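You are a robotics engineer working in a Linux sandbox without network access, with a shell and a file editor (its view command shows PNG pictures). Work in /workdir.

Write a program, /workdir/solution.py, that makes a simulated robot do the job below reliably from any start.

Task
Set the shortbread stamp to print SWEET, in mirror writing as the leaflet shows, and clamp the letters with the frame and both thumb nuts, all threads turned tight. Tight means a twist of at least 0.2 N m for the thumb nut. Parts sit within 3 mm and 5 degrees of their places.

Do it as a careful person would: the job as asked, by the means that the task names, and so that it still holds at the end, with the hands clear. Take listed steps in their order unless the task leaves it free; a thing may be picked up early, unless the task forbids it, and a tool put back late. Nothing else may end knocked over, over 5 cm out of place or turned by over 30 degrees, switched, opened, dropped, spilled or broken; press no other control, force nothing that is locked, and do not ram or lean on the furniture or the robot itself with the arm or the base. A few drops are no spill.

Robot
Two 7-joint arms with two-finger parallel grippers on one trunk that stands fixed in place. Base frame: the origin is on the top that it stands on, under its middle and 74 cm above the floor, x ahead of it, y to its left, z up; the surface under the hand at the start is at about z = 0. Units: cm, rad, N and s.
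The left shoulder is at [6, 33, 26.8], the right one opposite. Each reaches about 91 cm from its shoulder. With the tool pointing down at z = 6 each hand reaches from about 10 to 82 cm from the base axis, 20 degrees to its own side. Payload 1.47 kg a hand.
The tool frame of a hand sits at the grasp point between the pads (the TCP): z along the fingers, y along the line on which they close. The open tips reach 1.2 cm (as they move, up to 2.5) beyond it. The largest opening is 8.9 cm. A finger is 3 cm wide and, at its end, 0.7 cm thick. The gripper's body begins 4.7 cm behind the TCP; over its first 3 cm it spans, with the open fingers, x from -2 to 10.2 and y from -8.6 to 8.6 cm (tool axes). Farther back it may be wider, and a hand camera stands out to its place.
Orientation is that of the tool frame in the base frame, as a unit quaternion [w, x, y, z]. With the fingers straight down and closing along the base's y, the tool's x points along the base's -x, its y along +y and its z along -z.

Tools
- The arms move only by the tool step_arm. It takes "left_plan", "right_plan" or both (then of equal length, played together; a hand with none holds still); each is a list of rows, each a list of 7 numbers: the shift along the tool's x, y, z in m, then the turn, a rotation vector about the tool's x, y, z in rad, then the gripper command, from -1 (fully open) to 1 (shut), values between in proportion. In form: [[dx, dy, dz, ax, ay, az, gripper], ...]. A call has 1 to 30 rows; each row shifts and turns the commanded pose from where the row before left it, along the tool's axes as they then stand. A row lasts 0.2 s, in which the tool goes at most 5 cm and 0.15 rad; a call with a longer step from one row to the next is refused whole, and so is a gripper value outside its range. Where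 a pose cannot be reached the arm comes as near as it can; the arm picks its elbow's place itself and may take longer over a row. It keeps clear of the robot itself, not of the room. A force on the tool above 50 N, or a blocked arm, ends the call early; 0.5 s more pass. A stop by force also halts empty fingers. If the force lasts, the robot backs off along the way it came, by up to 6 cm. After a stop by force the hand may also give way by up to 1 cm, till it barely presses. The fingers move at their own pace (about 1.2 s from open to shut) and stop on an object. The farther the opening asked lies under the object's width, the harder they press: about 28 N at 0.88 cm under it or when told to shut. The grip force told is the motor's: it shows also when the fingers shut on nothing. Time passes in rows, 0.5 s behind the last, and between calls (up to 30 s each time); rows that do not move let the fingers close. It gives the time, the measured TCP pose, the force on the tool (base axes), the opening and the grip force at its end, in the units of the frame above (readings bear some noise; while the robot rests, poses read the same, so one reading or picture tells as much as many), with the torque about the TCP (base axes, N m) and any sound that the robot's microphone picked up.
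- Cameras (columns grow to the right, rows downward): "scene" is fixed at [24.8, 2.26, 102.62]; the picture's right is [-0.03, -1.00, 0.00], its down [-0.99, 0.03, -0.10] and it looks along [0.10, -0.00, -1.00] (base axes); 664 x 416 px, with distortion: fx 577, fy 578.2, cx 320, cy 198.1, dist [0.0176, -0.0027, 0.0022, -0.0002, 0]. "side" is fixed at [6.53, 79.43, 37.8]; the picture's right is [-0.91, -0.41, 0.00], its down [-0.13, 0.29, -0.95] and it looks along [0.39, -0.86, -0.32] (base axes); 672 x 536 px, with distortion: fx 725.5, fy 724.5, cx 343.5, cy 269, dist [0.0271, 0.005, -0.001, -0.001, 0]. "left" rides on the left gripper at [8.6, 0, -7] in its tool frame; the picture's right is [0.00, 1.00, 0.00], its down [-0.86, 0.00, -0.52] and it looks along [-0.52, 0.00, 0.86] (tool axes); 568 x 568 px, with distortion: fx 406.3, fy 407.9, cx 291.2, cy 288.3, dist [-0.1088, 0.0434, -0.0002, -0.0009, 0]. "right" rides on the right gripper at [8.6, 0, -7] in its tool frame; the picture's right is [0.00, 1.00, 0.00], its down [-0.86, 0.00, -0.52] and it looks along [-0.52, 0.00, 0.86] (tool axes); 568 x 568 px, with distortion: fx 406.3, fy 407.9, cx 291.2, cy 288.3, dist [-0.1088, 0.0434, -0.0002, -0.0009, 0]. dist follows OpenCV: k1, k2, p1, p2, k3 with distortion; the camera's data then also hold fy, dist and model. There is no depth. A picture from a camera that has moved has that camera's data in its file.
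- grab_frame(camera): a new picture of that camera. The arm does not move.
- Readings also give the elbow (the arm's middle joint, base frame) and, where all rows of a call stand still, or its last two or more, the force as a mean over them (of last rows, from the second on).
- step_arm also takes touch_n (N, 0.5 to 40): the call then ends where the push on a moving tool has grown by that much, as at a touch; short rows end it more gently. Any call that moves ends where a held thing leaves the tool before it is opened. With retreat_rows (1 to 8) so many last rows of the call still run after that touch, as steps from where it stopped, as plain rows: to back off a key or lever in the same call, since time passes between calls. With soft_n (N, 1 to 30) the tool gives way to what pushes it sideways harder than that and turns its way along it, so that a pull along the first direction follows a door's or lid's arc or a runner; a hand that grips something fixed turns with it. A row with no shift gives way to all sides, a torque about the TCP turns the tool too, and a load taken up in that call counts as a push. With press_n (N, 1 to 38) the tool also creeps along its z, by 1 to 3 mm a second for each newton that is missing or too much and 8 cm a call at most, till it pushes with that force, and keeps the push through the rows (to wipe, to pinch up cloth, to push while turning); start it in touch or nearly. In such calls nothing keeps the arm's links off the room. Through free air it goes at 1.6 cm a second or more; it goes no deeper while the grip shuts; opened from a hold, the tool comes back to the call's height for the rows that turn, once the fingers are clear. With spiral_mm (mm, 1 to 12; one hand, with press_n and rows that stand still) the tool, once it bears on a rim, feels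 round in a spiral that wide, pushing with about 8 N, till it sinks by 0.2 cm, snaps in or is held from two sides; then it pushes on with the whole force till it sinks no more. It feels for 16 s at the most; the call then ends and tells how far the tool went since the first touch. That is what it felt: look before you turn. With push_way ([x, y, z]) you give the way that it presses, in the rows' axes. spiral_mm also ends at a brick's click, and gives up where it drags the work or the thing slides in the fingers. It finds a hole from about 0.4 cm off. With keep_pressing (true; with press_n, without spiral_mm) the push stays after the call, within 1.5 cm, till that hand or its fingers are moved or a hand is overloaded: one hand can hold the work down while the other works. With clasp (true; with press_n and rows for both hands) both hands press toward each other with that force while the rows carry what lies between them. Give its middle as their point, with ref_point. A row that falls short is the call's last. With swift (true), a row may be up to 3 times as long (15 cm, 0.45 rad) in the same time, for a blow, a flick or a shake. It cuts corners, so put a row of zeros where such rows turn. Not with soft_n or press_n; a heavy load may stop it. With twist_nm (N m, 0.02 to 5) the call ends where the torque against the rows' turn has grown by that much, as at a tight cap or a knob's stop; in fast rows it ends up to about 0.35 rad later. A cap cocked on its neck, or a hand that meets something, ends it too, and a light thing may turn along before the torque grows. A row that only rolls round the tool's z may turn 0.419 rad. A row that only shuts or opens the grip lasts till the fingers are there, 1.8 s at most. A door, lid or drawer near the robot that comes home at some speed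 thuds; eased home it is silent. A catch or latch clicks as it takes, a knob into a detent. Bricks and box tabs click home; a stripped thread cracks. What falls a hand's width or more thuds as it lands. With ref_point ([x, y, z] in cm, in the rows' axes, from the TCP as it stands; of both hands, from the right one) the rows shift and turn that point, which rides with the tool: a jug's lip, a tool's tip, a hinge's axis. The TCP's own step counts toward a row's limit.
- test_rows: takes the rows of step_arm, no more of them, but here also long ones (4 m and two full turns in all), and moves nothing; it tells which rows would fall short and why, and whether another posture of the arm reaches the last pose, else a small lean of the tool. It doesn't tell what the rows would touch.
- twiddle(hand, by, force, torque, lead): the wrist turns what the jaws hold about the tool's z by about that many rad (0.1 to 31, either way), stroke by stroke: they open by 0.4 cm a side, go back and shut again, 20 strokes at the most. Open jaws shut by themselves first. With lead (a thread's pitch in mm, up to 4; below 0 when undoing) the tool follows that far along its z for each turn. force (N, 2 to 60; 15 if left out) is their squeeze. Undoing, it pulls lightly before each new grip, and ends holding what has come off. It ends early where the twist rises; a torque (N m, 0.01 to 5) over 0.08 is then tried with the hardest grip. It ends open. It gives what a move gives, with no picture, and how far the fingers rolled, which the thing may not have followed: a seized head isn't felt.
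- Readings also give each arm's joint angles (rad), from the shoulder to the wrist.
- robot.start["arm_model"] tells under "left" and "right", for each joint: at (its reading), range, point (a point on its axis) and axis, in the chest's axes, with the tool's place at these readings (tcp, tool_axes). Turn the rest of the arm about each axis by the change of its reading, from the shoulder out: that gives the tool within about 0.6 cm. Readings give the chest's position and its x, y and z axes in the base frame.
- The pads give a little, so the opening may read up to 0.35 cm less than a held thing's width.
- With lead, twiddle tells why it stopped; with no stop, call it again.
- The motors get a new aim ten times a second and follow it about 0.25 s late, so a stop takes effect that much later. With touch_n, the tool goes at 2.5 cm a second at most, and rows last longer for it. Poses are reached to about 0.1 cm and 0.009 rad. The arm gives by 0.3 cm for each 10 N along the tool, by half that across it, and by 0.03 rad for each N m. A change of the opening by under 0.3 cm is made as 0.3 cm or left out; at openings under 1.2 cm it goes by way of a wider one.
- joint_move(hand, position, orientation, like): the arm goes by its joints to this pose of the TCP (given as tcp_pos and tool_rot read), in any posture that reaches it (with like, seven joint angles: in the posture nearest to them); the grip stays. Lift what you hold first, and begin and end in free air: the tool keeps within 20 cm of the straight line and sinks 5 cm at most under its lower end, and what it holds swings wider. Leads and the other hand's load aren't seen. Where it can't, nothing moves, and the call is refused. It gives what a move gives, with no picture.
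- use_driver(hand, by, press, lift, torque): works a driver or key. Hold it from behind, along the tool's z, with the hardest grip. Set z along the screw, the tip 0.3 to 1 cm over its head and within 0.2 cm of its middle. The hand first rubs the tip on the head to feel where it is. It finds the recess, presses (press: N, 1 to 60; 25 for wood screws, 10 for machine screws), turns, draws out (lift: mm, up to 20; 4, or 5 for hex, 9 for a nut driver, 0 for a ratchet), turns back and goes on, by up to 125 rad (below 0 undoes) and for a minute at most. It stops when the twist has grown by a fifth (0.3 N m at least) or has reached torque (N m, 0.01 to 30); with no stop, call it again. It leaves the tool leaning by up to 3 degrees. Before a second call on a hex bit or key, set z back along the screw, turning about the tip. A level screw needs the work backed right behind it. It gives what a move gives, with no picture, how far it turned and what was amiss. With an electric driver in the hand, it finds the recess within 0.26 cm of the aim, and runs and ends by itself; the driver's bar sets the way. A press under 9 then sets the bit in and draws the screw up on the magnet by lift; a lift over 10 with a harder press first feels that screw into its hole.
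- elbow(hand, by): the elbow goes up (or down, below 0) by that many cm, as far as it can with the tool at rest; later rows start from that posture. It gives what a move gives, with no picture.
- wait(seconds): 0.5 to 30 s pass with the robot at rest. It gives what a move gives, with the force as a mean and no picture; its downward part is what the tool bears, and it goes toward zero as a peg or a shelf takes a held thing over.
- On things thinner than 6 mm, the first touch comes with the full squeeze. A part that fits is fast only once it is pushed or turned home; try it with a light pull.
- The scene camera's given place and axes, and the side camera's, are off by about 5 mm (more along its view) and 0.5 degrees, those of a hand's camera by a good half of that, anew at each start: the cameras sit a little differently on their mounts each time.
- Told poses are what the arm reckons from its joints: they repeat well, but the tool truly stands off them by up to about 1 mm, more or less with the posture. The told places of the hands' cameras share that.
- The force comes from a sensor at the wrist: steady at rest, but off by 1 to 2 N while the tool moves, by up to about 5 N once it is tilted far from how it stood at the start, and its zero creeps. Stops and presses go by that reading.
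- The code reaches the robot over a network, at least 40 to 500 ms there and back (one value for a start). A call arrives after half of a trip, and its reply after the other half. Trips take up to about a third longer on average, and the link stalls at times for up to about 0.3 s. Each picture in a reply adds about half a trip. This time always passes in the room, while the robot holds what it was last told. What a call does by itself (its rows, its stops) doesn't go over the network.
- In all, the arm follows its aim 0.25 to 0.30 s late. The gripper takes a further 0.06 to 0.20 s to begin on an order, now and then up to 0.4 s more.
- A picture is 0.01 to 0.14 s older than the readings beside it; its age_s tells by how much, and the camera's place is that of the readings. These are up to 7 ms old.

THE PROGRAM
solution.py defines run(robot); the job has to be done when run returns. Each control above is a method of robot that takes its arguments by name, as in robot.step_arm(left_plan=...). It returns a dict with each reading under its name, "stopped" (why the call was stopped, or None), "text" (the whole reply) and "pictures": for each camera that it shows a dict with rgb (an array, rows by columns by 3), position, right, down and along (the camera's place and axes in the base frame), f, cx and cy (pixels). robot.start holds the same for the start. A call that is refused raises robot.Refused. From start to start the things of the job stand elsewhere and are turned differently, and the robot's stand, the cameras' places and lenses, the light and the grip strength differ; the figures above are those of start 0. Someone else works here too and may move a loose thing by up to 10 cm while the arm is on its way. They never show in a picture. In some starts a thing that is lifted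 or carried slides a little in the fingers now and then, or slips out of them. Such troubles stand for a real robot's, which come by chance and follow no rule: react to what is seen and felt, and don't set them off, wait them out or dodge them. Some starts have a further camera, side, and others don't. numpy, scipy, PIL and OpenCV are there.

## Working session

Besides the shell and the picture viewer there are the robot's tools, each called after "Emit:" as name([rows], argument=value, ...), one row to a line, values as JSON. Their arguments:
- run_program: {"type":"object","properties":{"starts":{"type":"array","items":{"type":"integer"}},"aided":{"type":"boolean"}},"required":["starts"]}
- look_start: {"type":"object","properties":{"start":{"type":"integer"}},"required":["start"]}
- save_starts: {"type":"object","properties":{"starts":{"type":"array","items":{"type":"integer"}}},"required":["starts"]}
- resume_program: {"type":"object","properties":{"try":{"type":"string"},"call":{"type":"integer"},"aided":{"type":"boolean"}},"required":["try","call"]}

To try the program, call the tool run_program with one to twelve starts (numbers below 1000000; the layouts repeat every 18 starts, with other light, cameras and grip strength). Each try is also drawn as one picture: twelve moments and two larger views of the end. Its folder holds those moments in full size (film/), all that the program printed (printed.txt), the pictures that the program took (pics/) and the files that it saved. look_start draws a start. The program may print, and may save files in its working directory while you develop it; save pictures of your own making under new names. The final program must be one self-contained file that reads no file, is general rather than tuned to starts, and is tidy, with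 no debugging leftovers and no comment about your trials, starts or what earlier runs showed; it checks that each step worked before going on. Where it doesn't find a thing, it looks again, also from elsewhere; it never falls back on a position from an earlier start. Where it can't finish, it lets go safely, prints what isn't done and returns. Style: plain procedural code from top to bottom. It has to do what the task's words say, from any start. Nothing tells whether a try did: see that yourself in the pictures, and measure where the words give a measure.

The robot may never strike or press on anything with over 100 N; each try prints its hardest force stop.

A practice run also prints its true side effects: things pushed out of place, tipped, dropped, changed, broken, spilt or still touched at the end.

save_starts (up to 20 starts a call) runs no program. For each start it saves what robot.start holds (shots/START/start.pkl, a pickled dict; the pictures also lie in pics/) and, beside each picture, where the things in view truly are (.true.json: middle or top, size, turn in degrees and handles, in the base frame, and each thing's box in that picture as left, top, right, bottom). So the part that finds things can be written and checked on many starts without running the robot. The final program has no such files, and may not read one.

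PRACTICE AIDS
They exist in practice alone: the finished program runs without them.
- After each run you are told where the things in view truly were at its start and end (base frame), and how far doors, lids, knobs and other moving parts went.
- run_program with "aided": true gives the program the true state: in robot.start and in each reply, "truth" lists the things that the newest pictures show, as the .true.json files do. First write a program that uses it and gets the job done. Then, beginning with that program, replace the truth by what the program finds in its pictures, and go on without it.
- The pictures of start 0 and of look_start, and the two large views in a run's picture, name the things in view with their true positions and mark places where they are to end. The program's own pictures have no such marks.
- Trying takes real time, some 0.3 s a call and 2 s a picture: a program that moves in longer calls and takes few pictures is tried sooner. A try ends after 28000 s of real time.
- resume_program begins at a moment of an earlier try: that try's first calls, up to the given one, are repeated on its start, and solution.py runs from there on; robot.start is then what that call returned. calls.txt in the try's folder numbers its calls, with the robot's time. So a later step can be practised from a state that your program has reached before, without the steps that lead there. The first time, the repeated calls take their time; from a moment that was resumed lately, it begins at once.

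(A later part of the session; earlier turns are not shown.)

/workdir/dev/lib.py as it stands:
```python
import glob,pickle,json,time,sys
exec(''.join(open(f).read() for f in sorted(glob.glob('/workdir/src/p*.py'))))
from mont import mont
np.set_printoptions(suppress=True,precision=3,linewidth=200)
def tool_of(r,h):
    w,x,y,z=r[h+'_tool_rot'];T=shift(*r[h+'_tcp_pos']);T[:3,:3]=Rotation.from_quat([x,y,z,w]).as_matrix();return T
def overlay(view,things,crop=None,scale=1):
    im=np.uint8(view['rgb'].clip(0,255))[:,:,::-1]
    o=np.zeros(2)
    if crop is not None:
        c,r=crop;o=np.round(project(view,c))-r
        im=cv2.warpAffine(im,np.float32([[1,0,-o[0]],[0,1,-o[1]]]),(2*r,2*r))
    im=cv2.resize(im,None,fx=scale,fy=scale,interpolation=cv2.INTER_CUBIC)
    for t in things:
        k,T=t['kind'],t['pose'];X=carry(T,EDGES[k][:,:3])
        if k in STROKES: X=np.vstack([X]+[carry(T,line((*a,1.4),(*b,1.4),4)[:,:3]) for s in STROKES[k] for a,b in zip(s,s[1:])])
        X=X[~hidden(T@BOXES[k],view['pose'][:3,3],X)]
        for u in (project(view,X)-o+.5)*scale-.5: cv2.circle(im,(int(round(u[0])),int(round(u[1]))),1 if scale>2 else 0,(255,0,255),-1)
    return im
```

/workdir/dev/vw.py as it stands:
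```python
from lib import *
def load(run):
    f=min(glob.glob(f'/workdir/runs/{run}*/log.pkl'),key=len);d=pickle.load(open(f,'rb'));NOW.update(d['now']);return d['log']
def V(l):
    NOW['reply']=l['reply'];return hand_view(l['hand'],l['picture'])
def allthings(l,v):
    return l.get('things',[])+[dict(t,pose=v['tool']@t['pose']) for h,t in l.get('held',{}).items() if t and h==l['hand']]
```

```bash
cd /workdir && cat src/p6_job.py; cat dev/mk.sh dev/mkc.sh; cat dev/chaos.py
```

```text
# ------------------------------------------------------------------- the job

TIGHTENING_NM = 0.3   # the twist that a nut is turned with
TIGHT_NM = 0.22       # the least twist that it has to bear
NUT_LEAD_IN = 0.38    # how far a nut slips over its stud before the thread takes
NUT_OPENING = NUT_WIDTH + 0.55
WRIST_END = 2.85      # the wrist rolls this far either way


def the_block():
    if not things_of("block"):
        NOW["look wide"] = True
        raise Setback("the block is not to be seen")
    return things_of("block")[0]


def turner(block_pose, seat):
    """The hand on a stud's side of the block."""
    return "left" if (block_pose @ seat - block_pose)[1, 3] > 0 else "right"


def nut_tool(point, yaw):
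    """The tool pose for turning a nut whose middle is at this point."""
    return hand_down(*point, yaw) @ shift(z=0.25 - finger_reach(NUT_WIDTH))


def wrist_angle(hand, joints):
    """The angle of the last joint, counted the way that a nut is tightened."""
    model = NOW["arms"][hand]
    return joints[6] * np.sign(np.dot(model["axis"][6], model["tool_axes"][2]))


def wound_back(hand, pose, grasp):
    """The turn of a nut's pose at which the wrist has the longest way to go."""
    rated = []
    for twin in twins("nut"):
        joints = posture(hand, tool_for(pose @ twin, grasp))
        angle = np.pi if joints is None else wrist_angle(hand, joints)
        rated.append((-angle if angle > -WRIST_END else -np.pi, twin))
    return best_first(rated)[0][1]


def roll_left(hand):
    """How far the wrist can still roll the way that a nut is tightened."""
    return WRIST_END - wrist_angle(hand, reading(hand, "joint angles"))


def holding_tool(block, pose, seat):
    """Where the other hand can hold the block, leaning away from a stud; or None."""
    far_end = pose @ turn(z=0 if seat[0, 3] > 0 else np.pi)
    mounted = [block] + seated() + [part for kind in (*WORD, "frame") for part in things_of(kind)]
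    for depth, x, pitch in itertools.product((1.0, 0.35), (7.8, 9.0, 6.8), (-0.5, -0.35)):
        tool = far_end @ hand_down(-x, 0, -depth, 0, pitch) @ shift(z=-finger_reach(5.0))
        if (finger_space(tool, 5.0 + OPENING, mounted) > 0.15
                and reaches(OTHER[turner(pose, seat)], tool)):
            return tool
    return None


def workable(block, pose):
    """Whether every step can be done with the block at this pose."""
    if pose[1, 0] > 0:
        pose = pose @ turn(z=np.pi)
    if lean(pose) > 0.025 or pose[1, 0] > -0.85 or not firm_under("block", pose):
        return False
    for kind, seat in STEPS:
        if kind != "nut":
            tool = tool_for(pose @ seat, mounting_grasps(kind)[0])
            if not any(feasible(hand, tool) for hand in HANDS):
                return False
        else:
            # The wrist rolls a little less than a full turn.
            turns = [feasible(turner(pose, seat), nut_tool((pose @ seat)[:3, 3], yaw)) for yaw in angles(8)]
            if sum(turns) < 7 or holding_tool(block, pose, seat) is None:
                return False
    return True


def lay_block():
    """See to it that the block lies flat where both hands can work on it."""
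    for frame in things_of("frame"):
        if "seat" not in frame and over(the_block(), frame["pose"][:3, 3], 1.5):
            refit(inspect_plate(frame), the_block())
            relay(frame)
            raise Setback("the frame hid the block")
    for _ in range(4):
        block = the_block()
        views = inspect_plate(block)
        # Once the frame is on, nothing can drop out.
        for part in seated() if len(seated()) <= len(WORD) else ():
            if not any(still_there(view, part) for view in views):
                NOW["things"] = all_but(part)
                raise Setback(f"the {name_of(part['kind'])} has left the block")
        if workable(block, block["pose"]):
            yaw = heading(block["pose"])
            if not seated():
                yaw = yaw % np.pi - np.pi
            set_pose(block, resting("block", shift(*block["pose"][:3, 3]) @ turn(z=yaw)))
            return
        relay(block, lambda pose: workable(block, pose))
    raise Setback("the block does not come to lie as it should")


def direct_way(thing, pose, seat):
    """A hand, a grasp and a twin of the pose with which a part goes straight to its seat; or None."""
    kind, block = thing["kind"], the_block()
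    hands = [turner(block["pose"], seat)] if kind == "nut" else hands_for(pose[:3, 3])
    for hand, grasp in itertools.product(hands, mounting_grasps(kind)):
        place = block["pose"] @ seat
        there = tool_for(place @ wound_back(hand, place, grasp) if kind == "nut" else place, grasp)
        room = min(room_for(thing, place, grasp), finger_space(there, grasp["width"], [thing]))
        if not reaches(hand, there) or (kind in STROKES and room < 0.1):
            continue
        rated = []
        for twin in twins(kind):
            tool, room = tool_for(pose @ twin, grasp), room_for(thing, pose @ twin, grasp)
            if room > 0.2 and can_take(hand, tool):
                roll = abs(posture(hand, tool)[6] - posture(hand, there)[6])
                rated.append((0.05 * roll - min(room, 0.8), pose @ twin))
        if rated:
            return hand, grasp, min(rated, key=lambda option: option[0])[1]
    return None


def line_up(hand, seat, rise):
    """Bring the held part near its seat and see both in one picture.

    rise is the height over the seat at which it may first touch. Gives the tool pose
    that seats it.
    """
    block, held = the_block(), NOW["held"][hand]
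    # The frame would hide the block, so it waits on the robot's side of it.
    aside = -5.0 * np.sign(block["pose"][0, 1]) if held["kind"] == "frame" else 0.0
    wait = 2.2 if held["kind"] in STROKES else 1.5
    travel(hand, tool_for(block["pose"] @ shift(0, aside, rise + wait) @ seat, held))
    view = look(hand)
    slid, swung = check_hold(hand, view)
    if not track([view], block):
        raise Setback("the block is not where it was")
    tool = tool_for(block["pose"] @ seat, held)
    if slid > 0.7 or swung > 0.2:
        raise Setback(f"the {name_of(held['kind'])} has slid in the fingers")
    if held["kind"] in STROKES and finger_space(tool, held["width"]) < 0.05:
        raise Setback("something is in the way on the block")
    glide(hand, shift(z=rise + wait) @ tool, 1.0)
    return tool


def feel_in(hand, tool, rise, play_cm):
    """Lower a part to its seat; where it meets a rim, feel for the opening. Tells whether it is in."""
    if glide(hand, shift(z=rise + 0.4) @ tool, 0.3, touch_n=2.5):
        glide(hand, shift(z=-0.5) @ tool, 0.1, touch_n=2)
    for search in ({}, {"spiral_mm": 3}, {"spiral_mm": 5}, {"spiral_mm": 5}):
        height = (tool_pose(hand) - tool)[2, 3]
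        if height < play_cm or height > rise + 0.8:
            break
        play(hand, [np.zeros(6)] * (1 if search else 14), press_n=7, push_way=(-tool[2, :3]).tolist(),
             **search)
    miss = (tool_pose(hand) - tool)[:3, 3]
    return -0.45 < miss[2] < play_cm and length(miss[:2]) < 1.2


def insert(hand, seat):
    """Put the held part on the block; a nut gets its first half turn."""
    held, block = NOW["held"][hand], the_block()
    if held["kind"] == "nut":
        seat = shift(seat[0, 3], 0, STUD_HEIGHT - NUT_LEAD_IN + NUT_HALF)
        seat = seat @ wound_back(hand, block["pose"] @ seat, held)
        rise, play_cm = NUT_LEAD_IN, 0.2
    else:
        rise, play_cm = (POCKET_DEPTH, 0.45) if held["kind"] in STROKES else (2.0, 0.6)
    tool = line_up(hand, seat, rise)
    if not feel_in(hand, tool, rise, play_cm):
        raise Setback(f"the {name_of(held['kind'])} did not find its seat")
    if held["kind"] == "nut":
        down = -held["pose"][:3, 2]
        play(hand, [np.r_[0, 0, 0, 0.14 * down]] * int(np.clip(roll_left(hand) / 0.14, 1, 26)),
             press_n=4, push_way=down.tolist(), ref_point=held["pose"][:3, 3].tolist())
    # Feeling for the seat may have drawn the block along.
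    drawn = (tool_pose(hand) @ held["pose"] - block["pose"] @ seat)[:2, 3]
    if length(drawn) > 0.15:
        set_pose(block, shift(*drawn) @ block["pose"])
    release(hand, block["pose"] @ seat)


def roll(hand, by, stride, **options):
    """Roll the tool about its axis, stride rad a row. Tells whether it went all the way."""
    goal, count = NOW["aim"][hand] @ turn(z=by), int(abs(by) / stride) + 1
    there = play(hand, [np.array([0, 0, 0, 0, 0, by / count])] * count, **options)
    settle()
    NOW["aim"][hand] = goal if there else tool_pose(hand)
    return there


def bears_twist(hand, free):
    """Turn on in small steps. Tells whether the wrist, at rest, feels the twist of a tight nut."""
    for _ in range(30):
        glide(hand, NOW["aim"][hand] @ turn(z=0.025))
        if reading(hand, "ft_torque")[2] - free > TIGHT_NM:
            return True
    return False


def screw_down(hand, lowest):
    """Turn the nut between the fingers, stroke by stroke. Tells whether it has come tight.

    The tool follows it down, but not below the given height.
    """
    height, snug = NOW["aim"][hand][2, 3], False
    for _ in range(12):
        roll(hand, roll_left(hand) - 2 * WRIST_END, 0.4)
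        glide(hand, shift(z=height - NOW["aim"][hand][2, 3]) @ NOW["aim"][hand])
        free = reading(hand, "ft_torque")[2]
        if abs(grip(hand, NUT_WIDTH - SQUEEZE) - NUT_WIDTH) > 0.3:
            raise Setback("the fingers did not shut on the nut as they should")
        if snug:
            roll(hand, 1.5, 0.06, twist_nm=TIGHTENING_NM)
            if bears_twist(hand, free):
                return True
        snug = not roll(hand, roll_left(hand), 0.25, twist_nm=0.1)
        height = max(lowest, height - THREAD_PITCH * (2 * WRIST_END - roll_left(hand)) / (2 * np.pi))
        grip(hand, NUT_OPENING)
    return False


def tighten(nut, seat):
    """Screw a nut on its stud down while the other hand holds the block. Tells whether it is tight."""
    block = the_block()
    hand = turner(block["pose"], seat)
    helper, holding = OTHER[hand], holding_tool(block, block["pose"], seat)
    if holding is None:
        raise Setback("there is no room to hold the block")
    home = (block["pose"] @ seat)[:3, 3]
    nut["pose"] = shift(*home[:2], np.clip(nut["pose"][2, 3], home[2], home[2] + 0.65))
    yaw = heading(wound_back(hand, shift(*home), mounting_grasps("nut")[0]))
    hover_over(hand, nut_tool(nut["pose"][:3, 3], yaw), NUT_OPENING)
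    grip(helper, 5.0 + OPENING)
    travel(helper, raised(holding, HOVER))
    reach_round(helper, holding)
    if abs(grip(helper, 5.0 - SQUEEZE) - 5.0) > 0.35:
        raise Setback("the fingers did not shut on the block as they should")
    sight(hand, nut)
    reach_round(hand, nut_tool(nut["pose"][:3, 3], yaw))
    tight = screw_down(hand, nut_tool(home, yaw)[2, 3] + 0.05)
    nut["pose"] = shift(*home)
    for each, gap in ((hand, NUT_OPENING), (helper, 5.0 + OPENING)):
        grip(each, gap)
        glide(each, raised(NOW["aim"][each], HOVER), 0.7)
    park(helper)
    return tight


def in_seat(kind, miss):
    """Whether a part that is seen this far off its seat is in it; a nut only has to be on its stud."""
    if kind == "nut":
        return length(miss[:2]) < 0.6 and length(miss[3:5]) < 0.4
    if kind == "frame":
        return (np.abs(miss) < (0.3, 0.3, 0.55, 0.15, 0.03, 0.03)).all()
    return length(miss[:2]) < 0.3 and abs(miss[2]) < 0.42 and length(miss[3:]) < 0.15


def bring(thing, seat):
    """Put a part on its seat or, where no hand can do that at once, to where one can."""
    upright = lean(thing["pose"]) < 0.03 and thing.get("level", True)
    way = direct_way(thing, thing["pose"], seat) if upright else None
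    if way is None:
        relay(thing, lambda pose: direct_way(thing, pose, seat) is not None)
    else:
        hand, grasp, thing["pose"] = way
        take(hand, thing, grasp)
        insert(hand, seat)


def mount(kind, seat):
    """Do one step of the leaflet, until a close look shows the part in its seat."""
    tight = False
    for _ in range(7):
        thing = find(kind, (the_block()["pose"] @ seat)[:3, 3])
        place = the_block()["pose"] @ seat
        miss = min((offset(place, thing["pose"] @ twin) for twin in twins(kind)),
                   key=lambda miss: abs(miss[5]))
        if not in_seat(kind, miss):
            bring(thing, seat)
        elif kind == "nut" and (not tight or miss[2] > 0.25):
            tight = tighten(thing, seat)
        else:
            thing.update(pose=place, seat=seat)
            return
    raise Setback(f"the {name_of(kind)} does not go into its seat")


def steps_left():
    return [(kind, seat) for kind, seat in STEPS
            if not any(np.array_equal(part["seat"], seat) for part in seated())]


def clear_hands():
    """Free both hands: open and lift the empty ones, and put aside what the others hold."""
    for hand in HANDS:
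        if corners(load_boxes(hand, NOW["aim"][hand]))[..., 2].min() < 6:
            if not NOW["held"][hand]:
                grip(hand, min(WIDEST, max(NOW["gap"][hand], float(reading(hand, "finger_gap")) + 0.6)))
            glide(hand, raised(NOW["aim"][hand], HOVER + 1), 0.7)
    for hand in sorted(HANDS, key=lambda hand: NOW["held"][hand] is not None):
        if NOW["held"][hand]:
            put_aside(hand)
        park(hand)


def let_go():
    """As a last resort, lower what is held until it bears on something and leave it there."""
    for hand in HANDS:
        if NOW["held"][hand]:
            NOW["held"][hand] = None
            glide(hand, shift(z=2 - NOW["aim"][hand][2, 3]) @ NOW["aim"][hand], 0.3, touch_n=3)
            grip(hand, float(reading(hand, "finger_gap")) + OPENING)
            glide(hand, raised(NOW["aim"][hand], 10))


def note_progress():
    """Forget the troubles of the step that has now worked."""
    NOW.update({"failures": 0, "look wide": False, "missed": [], "barred": {hand: [] for hand in HANDS}})


def begin(robot):
    """Take in what the start tells about the arms and their cameras."""
    start = robot.start
    chest = shift(*start["chest position"])
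    chest[:3, :3] = np.transpose(start["chest axes"])
    NOW.update({"robot": robot, "reply": start, "arms": start["arm_model"], "chest": chest,
                "things": [], "held": dict.fromkeys(HANDS), "gap": dict.fromkeys(HANDS, WIDEST),
                "aim": {}, "told mount": {}, "mount": {}, "mount fit": dict.fromkeys(HANDS, 0.6),
                "cast": {}, "setbacks": 0,
                # Until it is found, the board is thought of as far out of the way.
                "board": shift(300) @ turn(z=-np.pi / 2), "board found": False})
    note_progress()
    for hand in HANDS:
        picture = start["pictures"][hand]
        NOW["aim"][hand] = tool_pose(hand)
        NOW["mount"][hand] = NOW["told mount"][hand] = inverse(tool_pose(hand)) @ told_pose(picture)
        NOW["cast"][hand] = colour_cast(picture)
        refine_mount(hand, picture)


def run(robot):
    begin(robot)
    # "failures" counts the setbacks since the last step that worked.
    while steps_left() and NOW["failures"] < 12 and NOW["setbacks"] < 40:
        try:
            clear_hands()
            survey()
            lay_block()
            for kind, seat in steps_left():
                mount(kind, seat)
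                note_progress()
        except (Setback, robot.Refused) as trouble:
            print(f"Looking again: {trouble}.")
            NOW["failures"] += 1
            NOW["setbacks"] += 1
    try:
        clear_hands()
    except (Setback, robot.Refused):
        let_go()
    if steps_left():
        print("Not done: " + ", ".join(name_of(kind) for kind, _ in steps_left()) + ".")
    else:
        print("The stamp is set to print SWEET; the frame is on and both nuts are tight.")
cd /workdir; cat src/p*.py dev/dbg.py > solution.py; python -m py_compile solution.py
cd /workdir; cat src/p*.py dev/dbg.py dev/chaos.py > solution.py; python -m py_compile solution.py


# ---- development only: drop carried parts on purpose to exercise the recovery
RNG = np.random.default_rng()
DROPS = []
_swing = swing
def swing(hand, goal, last):
    held = NOW["held"][hand]
    if held:
        k = held["kind"]; group = "tile" if k in STROKES else k
        p, most = {"tile": (0.3, 3), "nut": (0.6, 2), "frame": (0.7, 2), "block": (0.4, 1)}[group]
        if DROPS.count(group) < most and NOW["failures"] < 2 and not (k == "block" and seated()) and RNG.random() < p:
            first = reading(hand, "joint angles"); j = first + (last - first) * RNG.uniform(0.35, 1.0)
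            if _swing(hand, arm_chain(hand, j)[0], j):
                DROPS.append(group)
                tilt = RNG.uniform(-1, 1, 2) * ((0.3, 0.3) if k in COLOUR else (0.3, 0.08))
                tool = shift(z=1) @ NOW["aim"][hand] @ turn(*tilt)
                if feasible(hand, tool): glide(hand, tool)
                NOW["held"][hand] = None
                grip(hand, held["width"] + 1.0); settle()
                raise Setback(f"dev drop {k}")
    return _swing(hand, goal, last)
T_MAX = 3300
```

```bash
cd /workdir && sed -n 15,110p src/p4_finding.py; cat dev/dbg.py; cat dev/tr.sh
```

```text
        flat = np.atleast_3d(read(cv2.GaussianBlur(image, (0, 0), 0.8), pixels))
        dy, dx = np.gradient(flat, axis=(0, 1))
        doubled = np.dstack([(dy * dy - dx * dx).sum(axis=2), -2 * (dx * dy).sum(axis=2)])
        total += doubled * (seen / (length(doubled) + 0.015))[..., None]
        count += seen
    return total / count[..., None]


def likely_places(field, edges, z, count):
    """The level poses at which these edges match an edge map best."""
    middle = int(length(edges[:, :2]).max() / MAP_STEP) + 4
    field = np.pad(field, ((middle, middle), (middle, middle), (0, 0)))
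    matches = []
    for yaw in np.arange(-np.pi, 0, 2 / middle):
        turned = turn(z=yaw)
        columns, rows = np.int32(np.round(carry(turned, edges[:, :3])[:, :2] / MAP_STEP)).T + middle
        x, y, _ = carry(turned, edges[:, 3:6]).T
        pattern = np.zeros((2 * middle + 1, 2 * middle + 1, 2), np.float32)
        pattern[rows, columns] = np.c_[x * x - y * y, 2 * x * y]
        match = cv2.matchTemplate(field, cv2.GaussianBlur(pattern, (0, 0), 0.8), cv2.TM_CCORR)
        _, best, _, (column, row) = cv2.minMaxLoc(match)
        matches.append((best, shift(*MAP[row, column], z) @ turned))
    places = []
    for _, pose in sorted(matches, key=lambda match: -match[0]):
        if len(places) < count and all(length((pose - other)[:2, 3]) > 0.6 for other in places):
            places.append(pose)
    return places


def find_board(views):
    """Find the teal board; the leaflet stands at its far edge."""
    field = edge_map(views, [view["masks"]["teal"] for view in views], BOARD_TOP)
    pose = likely_places(field, EDGES["board"], BOARD_TOP, 1)[0]
    inside = carry(pose, rim(32, 7, 0, 1.0)[:, :3])
    teal = np.max([read(view["masks"]["teal"], project(view, inside)) for view in views], axis=0)
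    if teal.mean() < 0.5:
        raise Setback("the work board is not to be seen")
    NOW["board"] = fit_edges(views, EDGES["board"], (), pose,
                             (0.5, 0.5, 1e-3, 1e-5, 1e-5, 0.02), (6, 4, 4))[0]


def without_leaflet(view):
    """The same view, but for the leaflet's drawings of all the parts."""
    return dict(view, free=view["free"] * (1 - covered(view, NOW["board"] @ DRAWINGS, 0)))


def seated():
    return [thing for thing in NOW["things"] if "seat" in thing]


def shape_of(kind):
    """Edges and boxes of a thing; the block's include those of all that is seated on it."""
    parts = seated() if kind == "block" else []
    edges, boxes = EDGES[kind], BOXES[kind]
    for part in parts:
        if part["kind"] == "frame":
            edges = np.vstack([edges[edges[:, 2] > 0], moved_edges(part["seat"], EDGES["frame"])])
        elif part["kind"] in STROKES:
            in_pocket = (np.abs(edges[:, :2] - part["seat"][:2, 3]) < (0.9, 1.3)).all(axis=1)
            edges = np.vstack([edges[~in_pocket], moved_edges(part["seat"], rim(0.78, 0.88, BODY_TOP, 0.4))])
        boxes = np.vstack([boxes, solid_boxes(dict(part, pose=part["seat"]))])
    return edges, boxes


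def set_pose(thing, pose):
    """Note a thing's pose; what is seated on the block goes along with it."""
    thing["pose"] = pose
    if thing["kind"] == "block":
        for part in seated():
            part["pose"] = pose @ part["seat"]


def fit_plate(views, kind, pose, blockers=()):
    """Fit the block or the frame from a rough pose. It counts as level unless a slant fits much better."""
    edges, boxes = shape_of(kind)
    slants = [turn(x, y) for x, y in ((0, 0), (0.3, 0), (-0.3, 0), (0, 0.15), (0, -0.15))]
    if kind == "frame" and (len(views) > 1 or NOW["look wide"]):
        slants += [shift(0, y, z) @ turn(x=angle) for y in np.linspace(-1.5, 1.5, 5)
                   for z in (-1, 0, 1) for angle in np.linspace(-1.5, 1.5, 11)]
    starts = [(levelled(pose), 1e-4)] + [(pose @ slant, 0.1) for slant in slants]
    fits = [fit_edges(views, edges, boxes, start, (0.5, 0.5, 0.5, tilt, tilt, 0.1),
                      (7, 5, 4, 3, 3, 2, 2), blockers) for start, tilt in starts]
    # Seen edge on, all of a plate's edges would fit one and the same line.
    eyes = np.array([carry(inverse(fit[0]), views[0]["pose"][:3, 3]) for fit in fits])
    merits = [fit[2] for fit in fits] * np.where(eyes[:, 2] > 0.2 * length(eyes), 1, 0.6)
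    merits[:2] *= 1.12, 1.03
    return fits[merits.argmax()]


def find_plate(views, kind):
    """Search the views for the block or the frame. Gives its pose, or None."""
    views = [without_leaflet(view) for view in views]
    images = [np.log(view["rgb"] + 15) for view in views]
    edges = shape_of(kind)[0]
    best, most = None, 0.5 * len(edges)
    for z in (3.2, 2.4) if kind == "block" else (2.5, 1.0, 4.5):


# ---- development only
import pickle, time
np.set_printoptions(suppress=True, precision=2, linewidth=200)
LOG = []
OUT = open("trace.txt", "w")
def say(*a): print(NOW["reply"].get("clock"), *a, file=OUT, flush=True)
def D(o): return o * (1, 1, 1, 57.3, 57.3, 57.3)
def P(p): return None if p is None else np.r_[p[:3, 3], np.degrees([heading(p), lean(p)])]
STACK = []
def spy(name, after=None, before=None):
    f = globals()[name]
    def g(*a, **k):
        STACK.append(name); b = before(*a, **k) if before else None
        try: r = f(*a, **k)
        except Setback as e:
            if not getattr(e, "said", 0): say("SETBACK", "/".join(STACK), e); e.said = 1
            raise
        finally: STACK.pop()
        if after: say(name, *after(r, b, *a, **k))
        return r
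    globals()[name] = g
_hand_view = hand_view
def hand_view(hand, picture):
    v = _hand_view(hand, picture)
    LOG.append(dict(hand=hand, picture=picture, reply={k: x for k, x in NOW["reply"].items() if k != "pictures"}, truth=NOW.get("truth"), tag="/".join(STACK),
                    things=[dict(x) for x in NOW["things"]], held={h: x and dict(x) for h, x in NOW["held"].items()}))
    return v
def TH(ts): return "; ".join(f"{t['kind']} {P(t['pose']).round(1)} {t.get('misfit', 0):.2f}" for t in ts).replace("  ", " ").replace("  ", " ")
def IX(): return f"#{len(LOG) - 1}"
spy("survey", lambda r, b: (IX(), TH([t for t in NOW["things"] if "seat" not in t])))
spy("find", lambda r, b, k, n: (IX(), TH([r]), r.get("level"), (r["pose"][:3, 3] - n) if length(r["pose"][:3, 3] - n) < 2 else ""))
spy("inspect_plate", lambda r, b, p: (IX(), p["kind"], P(p["pose"])))
spy("sight", lambda r, b, h, t: (IX(), D(offset(b, t["pose"]))), lambda h, t: t["pose"])
spy("track", lambda r, b, v, t: (IX(), bool(r), round(r, 2), D(offset(b, t["pose"]))), lambda v, t: t["pose"])
spy("check_hold", lambda r, b, h, v: (IX(), D(offset(b, NOW["held"][h]["pose"]))), lambda h, v: NOW["held"][h]["pose"])
spy("take", lambda r, b, h, t, g: (h, t["kind"], "gap", reading(h, "finger_gap"), reading(h, "grasp_force"), g["pose"][:3, 3], "q7", reading(h, "joint angles")[6]))
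spy("put_down", lambda r, b, h, p: (h, P(p)))
spy("feel_in", lambda r, b, h, t, *a: (r, D(offset(t, tool_pose(h)))))
spy("roll", lambda r, b, h, by, *a, **k: (r, round(by, 2), tool_pose(h)[:3, 3], reading(h, "wrist_force"), reading(h, "ft_torque")[2], reading(h, "joint angles")[6], reading(h, "finger_gap"), reading(h, "grasp_force")))
for n in ("relay", "put_aside", "line_up", "insert", "tighten", "inspect", "clear_hands", "lay_block", "reach_round", "park"): spy(n)
spy("draw_clear", lambda r, b, t: (r, t["kind"], P(t["pose"]), [P(tool_pose(h))[:3] for h in HANDS]))
TW = []
spy("bears_twist", lambda r, b, h, f: (r, f, *TW), lambda h, f: TW.clear())
T_MAX = 2500
class Enough(Exception): pass
class Spy:
    def __init__(s, r): s.r = r; s.start = r.start; s.Refused = r.Refused
    def __getattr__(s, name):
        def call(**kw):
            if NOW["failures"] >= 7 or NOW["reply"].get("clock", 0) > T_MAX + s.start.get("clock", 0): raise Enough()
            try: out = getattr(s.r, name)(**kw)
            except s.Refused as e:
                say("   REFUSED", name, e); raise
            if STACK[-1:] == ["bears_twist"]: TW.append(out[list(kw)[0][:-4] + "ft_torque"][2])
            if out.get("truth"): NOW["truth"] = out["truth"]
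            extra = " | ".join(l for l in out["text"].split("\n") if not l.startswith(("clock", "left_", "right_", "chest", "left joints", "right joints", "taken")))
            extra = extra.replace("the force on the tool changed by as much as was asked; the commanded pose now lies on the row's line, as far along as the tool got", "touch").replace("; the commanded pose is now the measured one", "")
            if kw.get("press_n") and not kw.get("spiral_mm"): extra += " pressed"
            if extra and not (extra.endswith("touch") and STACK[-1:] in (["feel_in"], ["put_down"])) and not (STACK[-1:] == ["roll"] and "torque grew" in extra): say("   >", STACK[-1:], name, extra[:300])
            return out
        return call
_begin = begin
def begin(robot):
    if not robot.start["clock"]: return _begin(robot)
    NOW.update(pickle.load(open("/workdir/dev/resume.pkl", "rb")), robot=robot, reply=robot.start, failures=0)
    NOW["aim"] = {h: tool_pose(h) for h in HANDS}
    NOW["gap"] = {h: NOW["held"][h]["width"] - 1 if NOW["held"][h] else float(reading(h, "finger_gap")) for h in HANDS}
    note_progress(); NOW["failures"] = 1
    if RESUME: exec(RESUME, globals())
RESUME = ""
_run = run
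def run(robot):
    t0 = time.time()
    try: _run(Spy(robot))
    except Enough: print("dev: enough")
    finally:
        say("real", round(time.time() - t0), "cpu", round(time.process_time()))
        pickle.dump(dict(log=LOG, now={k: v for k, v in NOW.items() if k not in ("robot", "reply")}), open("log.pkl", "wb"))
# tr.sh run from to
awk -v a=${2:-0} -v b=${3:-99999} '$1>=a && $1<=b' /workdir/runs/$1/trace.txt | sed 's/  */ /g; s/\[ /[/g; s/ \]/]/g; s/-0\. /0 /g; s/ 0\. / 0 /g' | cut -c1-${W:-170}
```

```bash
cd /workdir/dev && sh mk.sh && timeout 560 python virt.py 0-18 300-340 2>&1 | grep -E '<|^ |Error' | head -40; echo done; cat virt.py | head -80
```

```text
done
"""Kinematic dry run of the whole job; perception is replaced by the truth."""
from vw import *
import lib, traceback
G=vars(lib)
def P(p): return np.r_[p[:3, 3], np.degrees([heading(p), lean(p)])].round(0)
class Refused(Exception): pass
S={}
def ik_near(hand,goal):
    j=posture(hand,goal)
    if j is None: return None
    old=S['q'][hand]; j[6]=old[6]+wrap(j[6]-old[6]); return j
def reply(stopped=None,text=''):
    r={'stopped':stopped,'text':text}
    for h in HANDS:
        T=S['T'][h];x,y,z,w=Rotation.from_matrix(T[:3,:3]).as_quat()
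        r.update({h+'_tcp_pos':T[:3,3],h+'_tool_rot':[w,x,y,z],h+'_finger_gap':S['gap'][h],h+'_joint angles':S['q'][h],h+'_ft_torque':[0,0,0]})
    return r
class Bot:
    Refused=Refused
    def wait(s,**k): return reply()
    def step_arm(s,**k):
        h=[h for h in HANDS if h+'_plan' in k][0]
        for row in k[h+'_plan']:
            S['T'][h]=S['T'][h]@nudge(np.array(row[:6])*(100,100,100,1,1,1));g=(1-row[6])/2*WIDEST
            S['t']+=.2
        if g<S['ask'][h]-1.4 and S['T'][h][2,3]<7: S['gap'][h]=g+SQUEEZE
        elif abs(g-S['ask'][h])>1e-6: S['gap'][h]=g
        S['ask'][h]=g
        if abs(sum(r[5] for r in k[h+'_plan']))>3: S['q'][h]=S['q'][h]*[1,1,1,1,1,1,0]
        j=ik_near(h,S['T'][h])
        if j is None: S['notes'].add('noIK')
        else:
            S['q'][h]=j
        return reply()
    def joint_move(s,hand,position,orientation,like):
        w,x,y,z=orientation;T=shift(*position);T[:3,:3]=Rotation.from_quat([x,y,z,w]).as_matrix()
        S['T'][hand]=T;S['q'][hand]=np.array(like);S['t']+=3;return reply()
def survey():
    views=[v for y in (46,23,0,-23,-46) for v in look_at(np.array([41,y,0]),40)]
    NOW['board']=S['board']
    if not NOW['things']: NOW['things']=S['things']
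def inspect(point):
    if not look_at(point,19,(-6,6)): S['notes'].add(f'no close look at {point.round(0)}');return []
    return [t for t in small_things() if length((t['pose'][:3,3]-point)[:2])<5.5 and not t.update(level=True)]
def inspect_plate(p):
    if not look_at(p['pose'][:3,3],27,(-5,5)): raise Setback('no look at '+p['kind'])
    return [0]
def feel_in(h,tool,*a): return glide(h,tool)
_take=take;_put=put_down;_ins=insert
def take(h,t,g): S['log'].append(t['kind'][0]+':'+h[0]);_take(h,t,g)
def put_down(h,p): S['log'][-1]+='~%d'%round(np.degrees(lean(p))) if lean(p)>.1 else '~';_put(h,p)
G.update(survey=survey,inspect=inspect,inspect_plate=inspect_plate,feel_in=feel_in,look=lambda h:0,sight=lambda *a:0,check_hold=lambda *a:(0,0),track=lambda *a:True,notice=lambda *a:0,
   screw_down=lambda *a:True,still_there=lambda *a:True,refine_mount=lambda *a:0,take=take,put_down=put_down,print=lambda s:S['log'].append('<'+s+'>') if 'is set' not in s else None)
KIND={'red':'S','blue':'W','yellow':'E','green':'T','orange':'A','purple':'L'}
def real(n,rng):
    T={}
    for f in glob.glob(f'/workdir/shots/{n}/pics/*.true.json'):
        for t in json.load(open(f))['things']: T[(t['name'],tuple(t['centre']))]=t
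    b=[t for t in T.values() if 'board' in t['name']][0];B=NOW['board']=shift(*b['centre'][:2],.8)@turn(z=np.radians(b['yaw']));out=[]
    for t in T.values():
        w=t['name'].split();k=KIND.get(w[0],w[-1])
        if k in('board','leaflet'): continue
        p=shift(*t['centre'])@turn(z=np.radians(t['yaw']))
        if k=='frame': p[2,3]=2.5
        else: p=resting(k,p@(RESTS[rng.integers(1,3)] if t['tilt']>60 else np.eye(4)))
        if k=='block' and t['tilt']>1: p[2,3]=3.2
        if k=='nut' and t['centre'][2]>1.2: p[2,3]=1.35
        out.append(dict(kind=k,pose=p))
    return B,out
def made(rng):
    B0,old=real(11,rng);B=NOW['board']=shift(rng.choice([40,45,45,45]),rng.choice([20,15,10,10,0,-10,-20])+rng.uniform(-1,1),.8)@turn(z=-np.pi/2)
    out=[dict(t,pose=B@inverse(B0)@t['pose']) for t in old if t['kind'] in('frame','A','L')]
    for k,xs,ys in [('block',(-2,10),(-11,2))]+[(k,(-44,0),(-16,13)) for k in WORD]+[('nut',(0,37),(-12,5))]*2:
        while True:
            r=rng.choice([0]*10+[1,2]) if k in STROKES else 0
            p=resting(k,B@shift(rng.uniform(*xs),rng.uniform(*ys))@turn(z=rng.uniform(0,6.28))@RESTS[r]);t=dict(kind=k,pose=p);b=solid_boxes(t);pts=edge_points(b)
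            if space_between(b,out)>.5 and distances(furniture(),pts).min()>.5 and distances(B@BOXES['board'],pts).min()>-.01 and distances(b,edge_points(B@BOXES['board'][1:])).min()>0: break
        out.append(t)
    return B,out
def one(n):
```

```bash
cd /workdir/dev && tail -22 virt.py; timeout 200 python -u virt.py 0-3 2>&1 | tail
```

```text
        out.append(dict(kind=k,pose=p))
    return B,out
def made(rng):
    B0,old=real(11,rng);B=NOW['board']=shift(rng.choice([40,45,45,45]),rng.choice([20,15,10,10,0,-10,-20])+rng.uniform(-1,1),.8)@turn(z=-np.pi/2)
    out=[dict(t,pose=B@inverse(B0)@t['pose']) for t in old if t['kind'] in('frame','A','L')]
    for k,xs,ys in [('block',(-2,10),(-11,2))]+[(k,(-44,0),(-16,13)) for k in WORD]+[('nut',(0,37),(-12,5))]*2:
        while True:
            r=rng.choice([0]*10+[1,2]) if k in STROKES else 0
            p=resting(k,B@shift(rng.uniform(*xs),rng.uniform(*ys))@turn(z=rng.uniform(0,6.28))@RESTS[r]);t=dict(kind=k,pose=p);b=solid_boxes(t);pts=edge_points(b)
            if space_between(b,out)>.5 and distances(furniture(),pts).min()>.5 and distances(B@BOXES['board'],pts).min()>-.01 and distances(b,edge_points(B@BOXES['board'][1:])).min()>0: break
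        out.append(t)
    return B,out
def one(n):
    rng=np.random.default_rng(n);st=pickle.load(open(f'/workdir/shots/{n if n<18 else 0}/start.pkl','rb'))
    B,things=real(n,rng) if n<18 else made(rng)
    S.update(board=B,things=things,first=[dict(t) for t in things],T={h:tool_of(st,h) for h in HANDS},q={h:np.array(st[h+'_joint angles']) for h in HANDS},gap=dict.fromkeys(HANDS,WIDEST),ask=dict.fromkeys(HANDS,WIDEST),t=0,log=[],notes=set())
    bot=Bot();bot.start=st;t0=time.time();run(bot)
    print(n,'OK' if not steps_left() else 'FAIL',B[:2,3].round(0),round(time.time()-t0),'s',' '.join(k.strip() for k,_ in itertools.groupby(S['log'],lambda s:s if '<' in s else s+' '*np.random.randint(1,99))).replace('Looking again: ',''),*S['notes'],flush=True)
    if steps_left(): print('    ',*[f"{t['kind']}{P(inverse(B)@t['pose'])}" for t in NOW['things'] if 'seat' not in t],flush=True)
if __name__=='__main__':
    for a in sys.argv[1:]:
        for n in (range(*map(int,a.split('-'))) if '-' in a else [int(a)]): one(n)
0 OK [46. -1.] 31 s S:l W:r E:l E:l T:r~ T:l f:r n:r n:r~ n:l
1 OK [45. 20.] 16 s b:l~ S:l W:l E:l E:l T:l f:r n:r n:l
2 OK [45. 10.] 25 s S:l W:r E:l~ E:l E:l T:l f:r n:r n:r~ n:l
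```

```bash
cd /workdir/dev && cat vw.py | head -12; ls; (nohup nice -n 19 python -u virt.py 3-18 300-340 > virt_out.txt 2>&1 &) ; sleep 5; sh mkc.sh; tail -3 ../solution.py
```

```text
from lib import *
def load(run):
    f=min(glob.glob(f'/workdir/runs/{run}*/log.pkl'),key=len);d=pickle.load(open(f,'rb'));NOW.update(d['now']);return d['log']
def V(l):
    NOW['reply']=l['reply'];return hand_view(l['hand'],l['picture'])
def allthings(l,v):
    return l.get('things',[])+[dict(t,pose=v['tool']@t['pose']) for h,t in l.get('held',{}).items() if t and h==l['hand']]
base0.py
cam.py
chaos.py
chroma.pkl
col.py
d5.py
d7.py
dbg.py
e1.py
e2.py
e3.py
e4.py
e5.py
e6.py
e7.py
e8.py
e9.py
ed.py
fing.pkl
fing.py
fingC.pkl
fit0.py
kin0.py
lay.py
lay2.py
lib.py
m1.png
m2.png
mc.py
mc1.txt
mc2.txt
mk.sh
mkc.sh
mont.py
moved.py
o1.txt
o2.txt
post.py
resume.pkl
rs.py
sb.py
src_018
t1.py
t10.py
t11.py
t12.py
t2.py
t20.py
t21.py
t22.py
t23.py
t24.py
t25.py
t26.py
t27.py
t3.py
t30.py
t31.py
t32.py
t33.py
t34.py
t35.py
t36.py
t37.py
t38.py
t39.py
t4.py
t5.py
t6.py
t7.py
t8.py
t9.py
tdim.py
tr.sh
v1.py
v2.py
virt.py
virt2.py
vw.py
why.py
x1.py
x2.py
                raise Setback(f"dev drop {k}")
    return _swing(hand, goal, last)
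T_MAX = 3300
```

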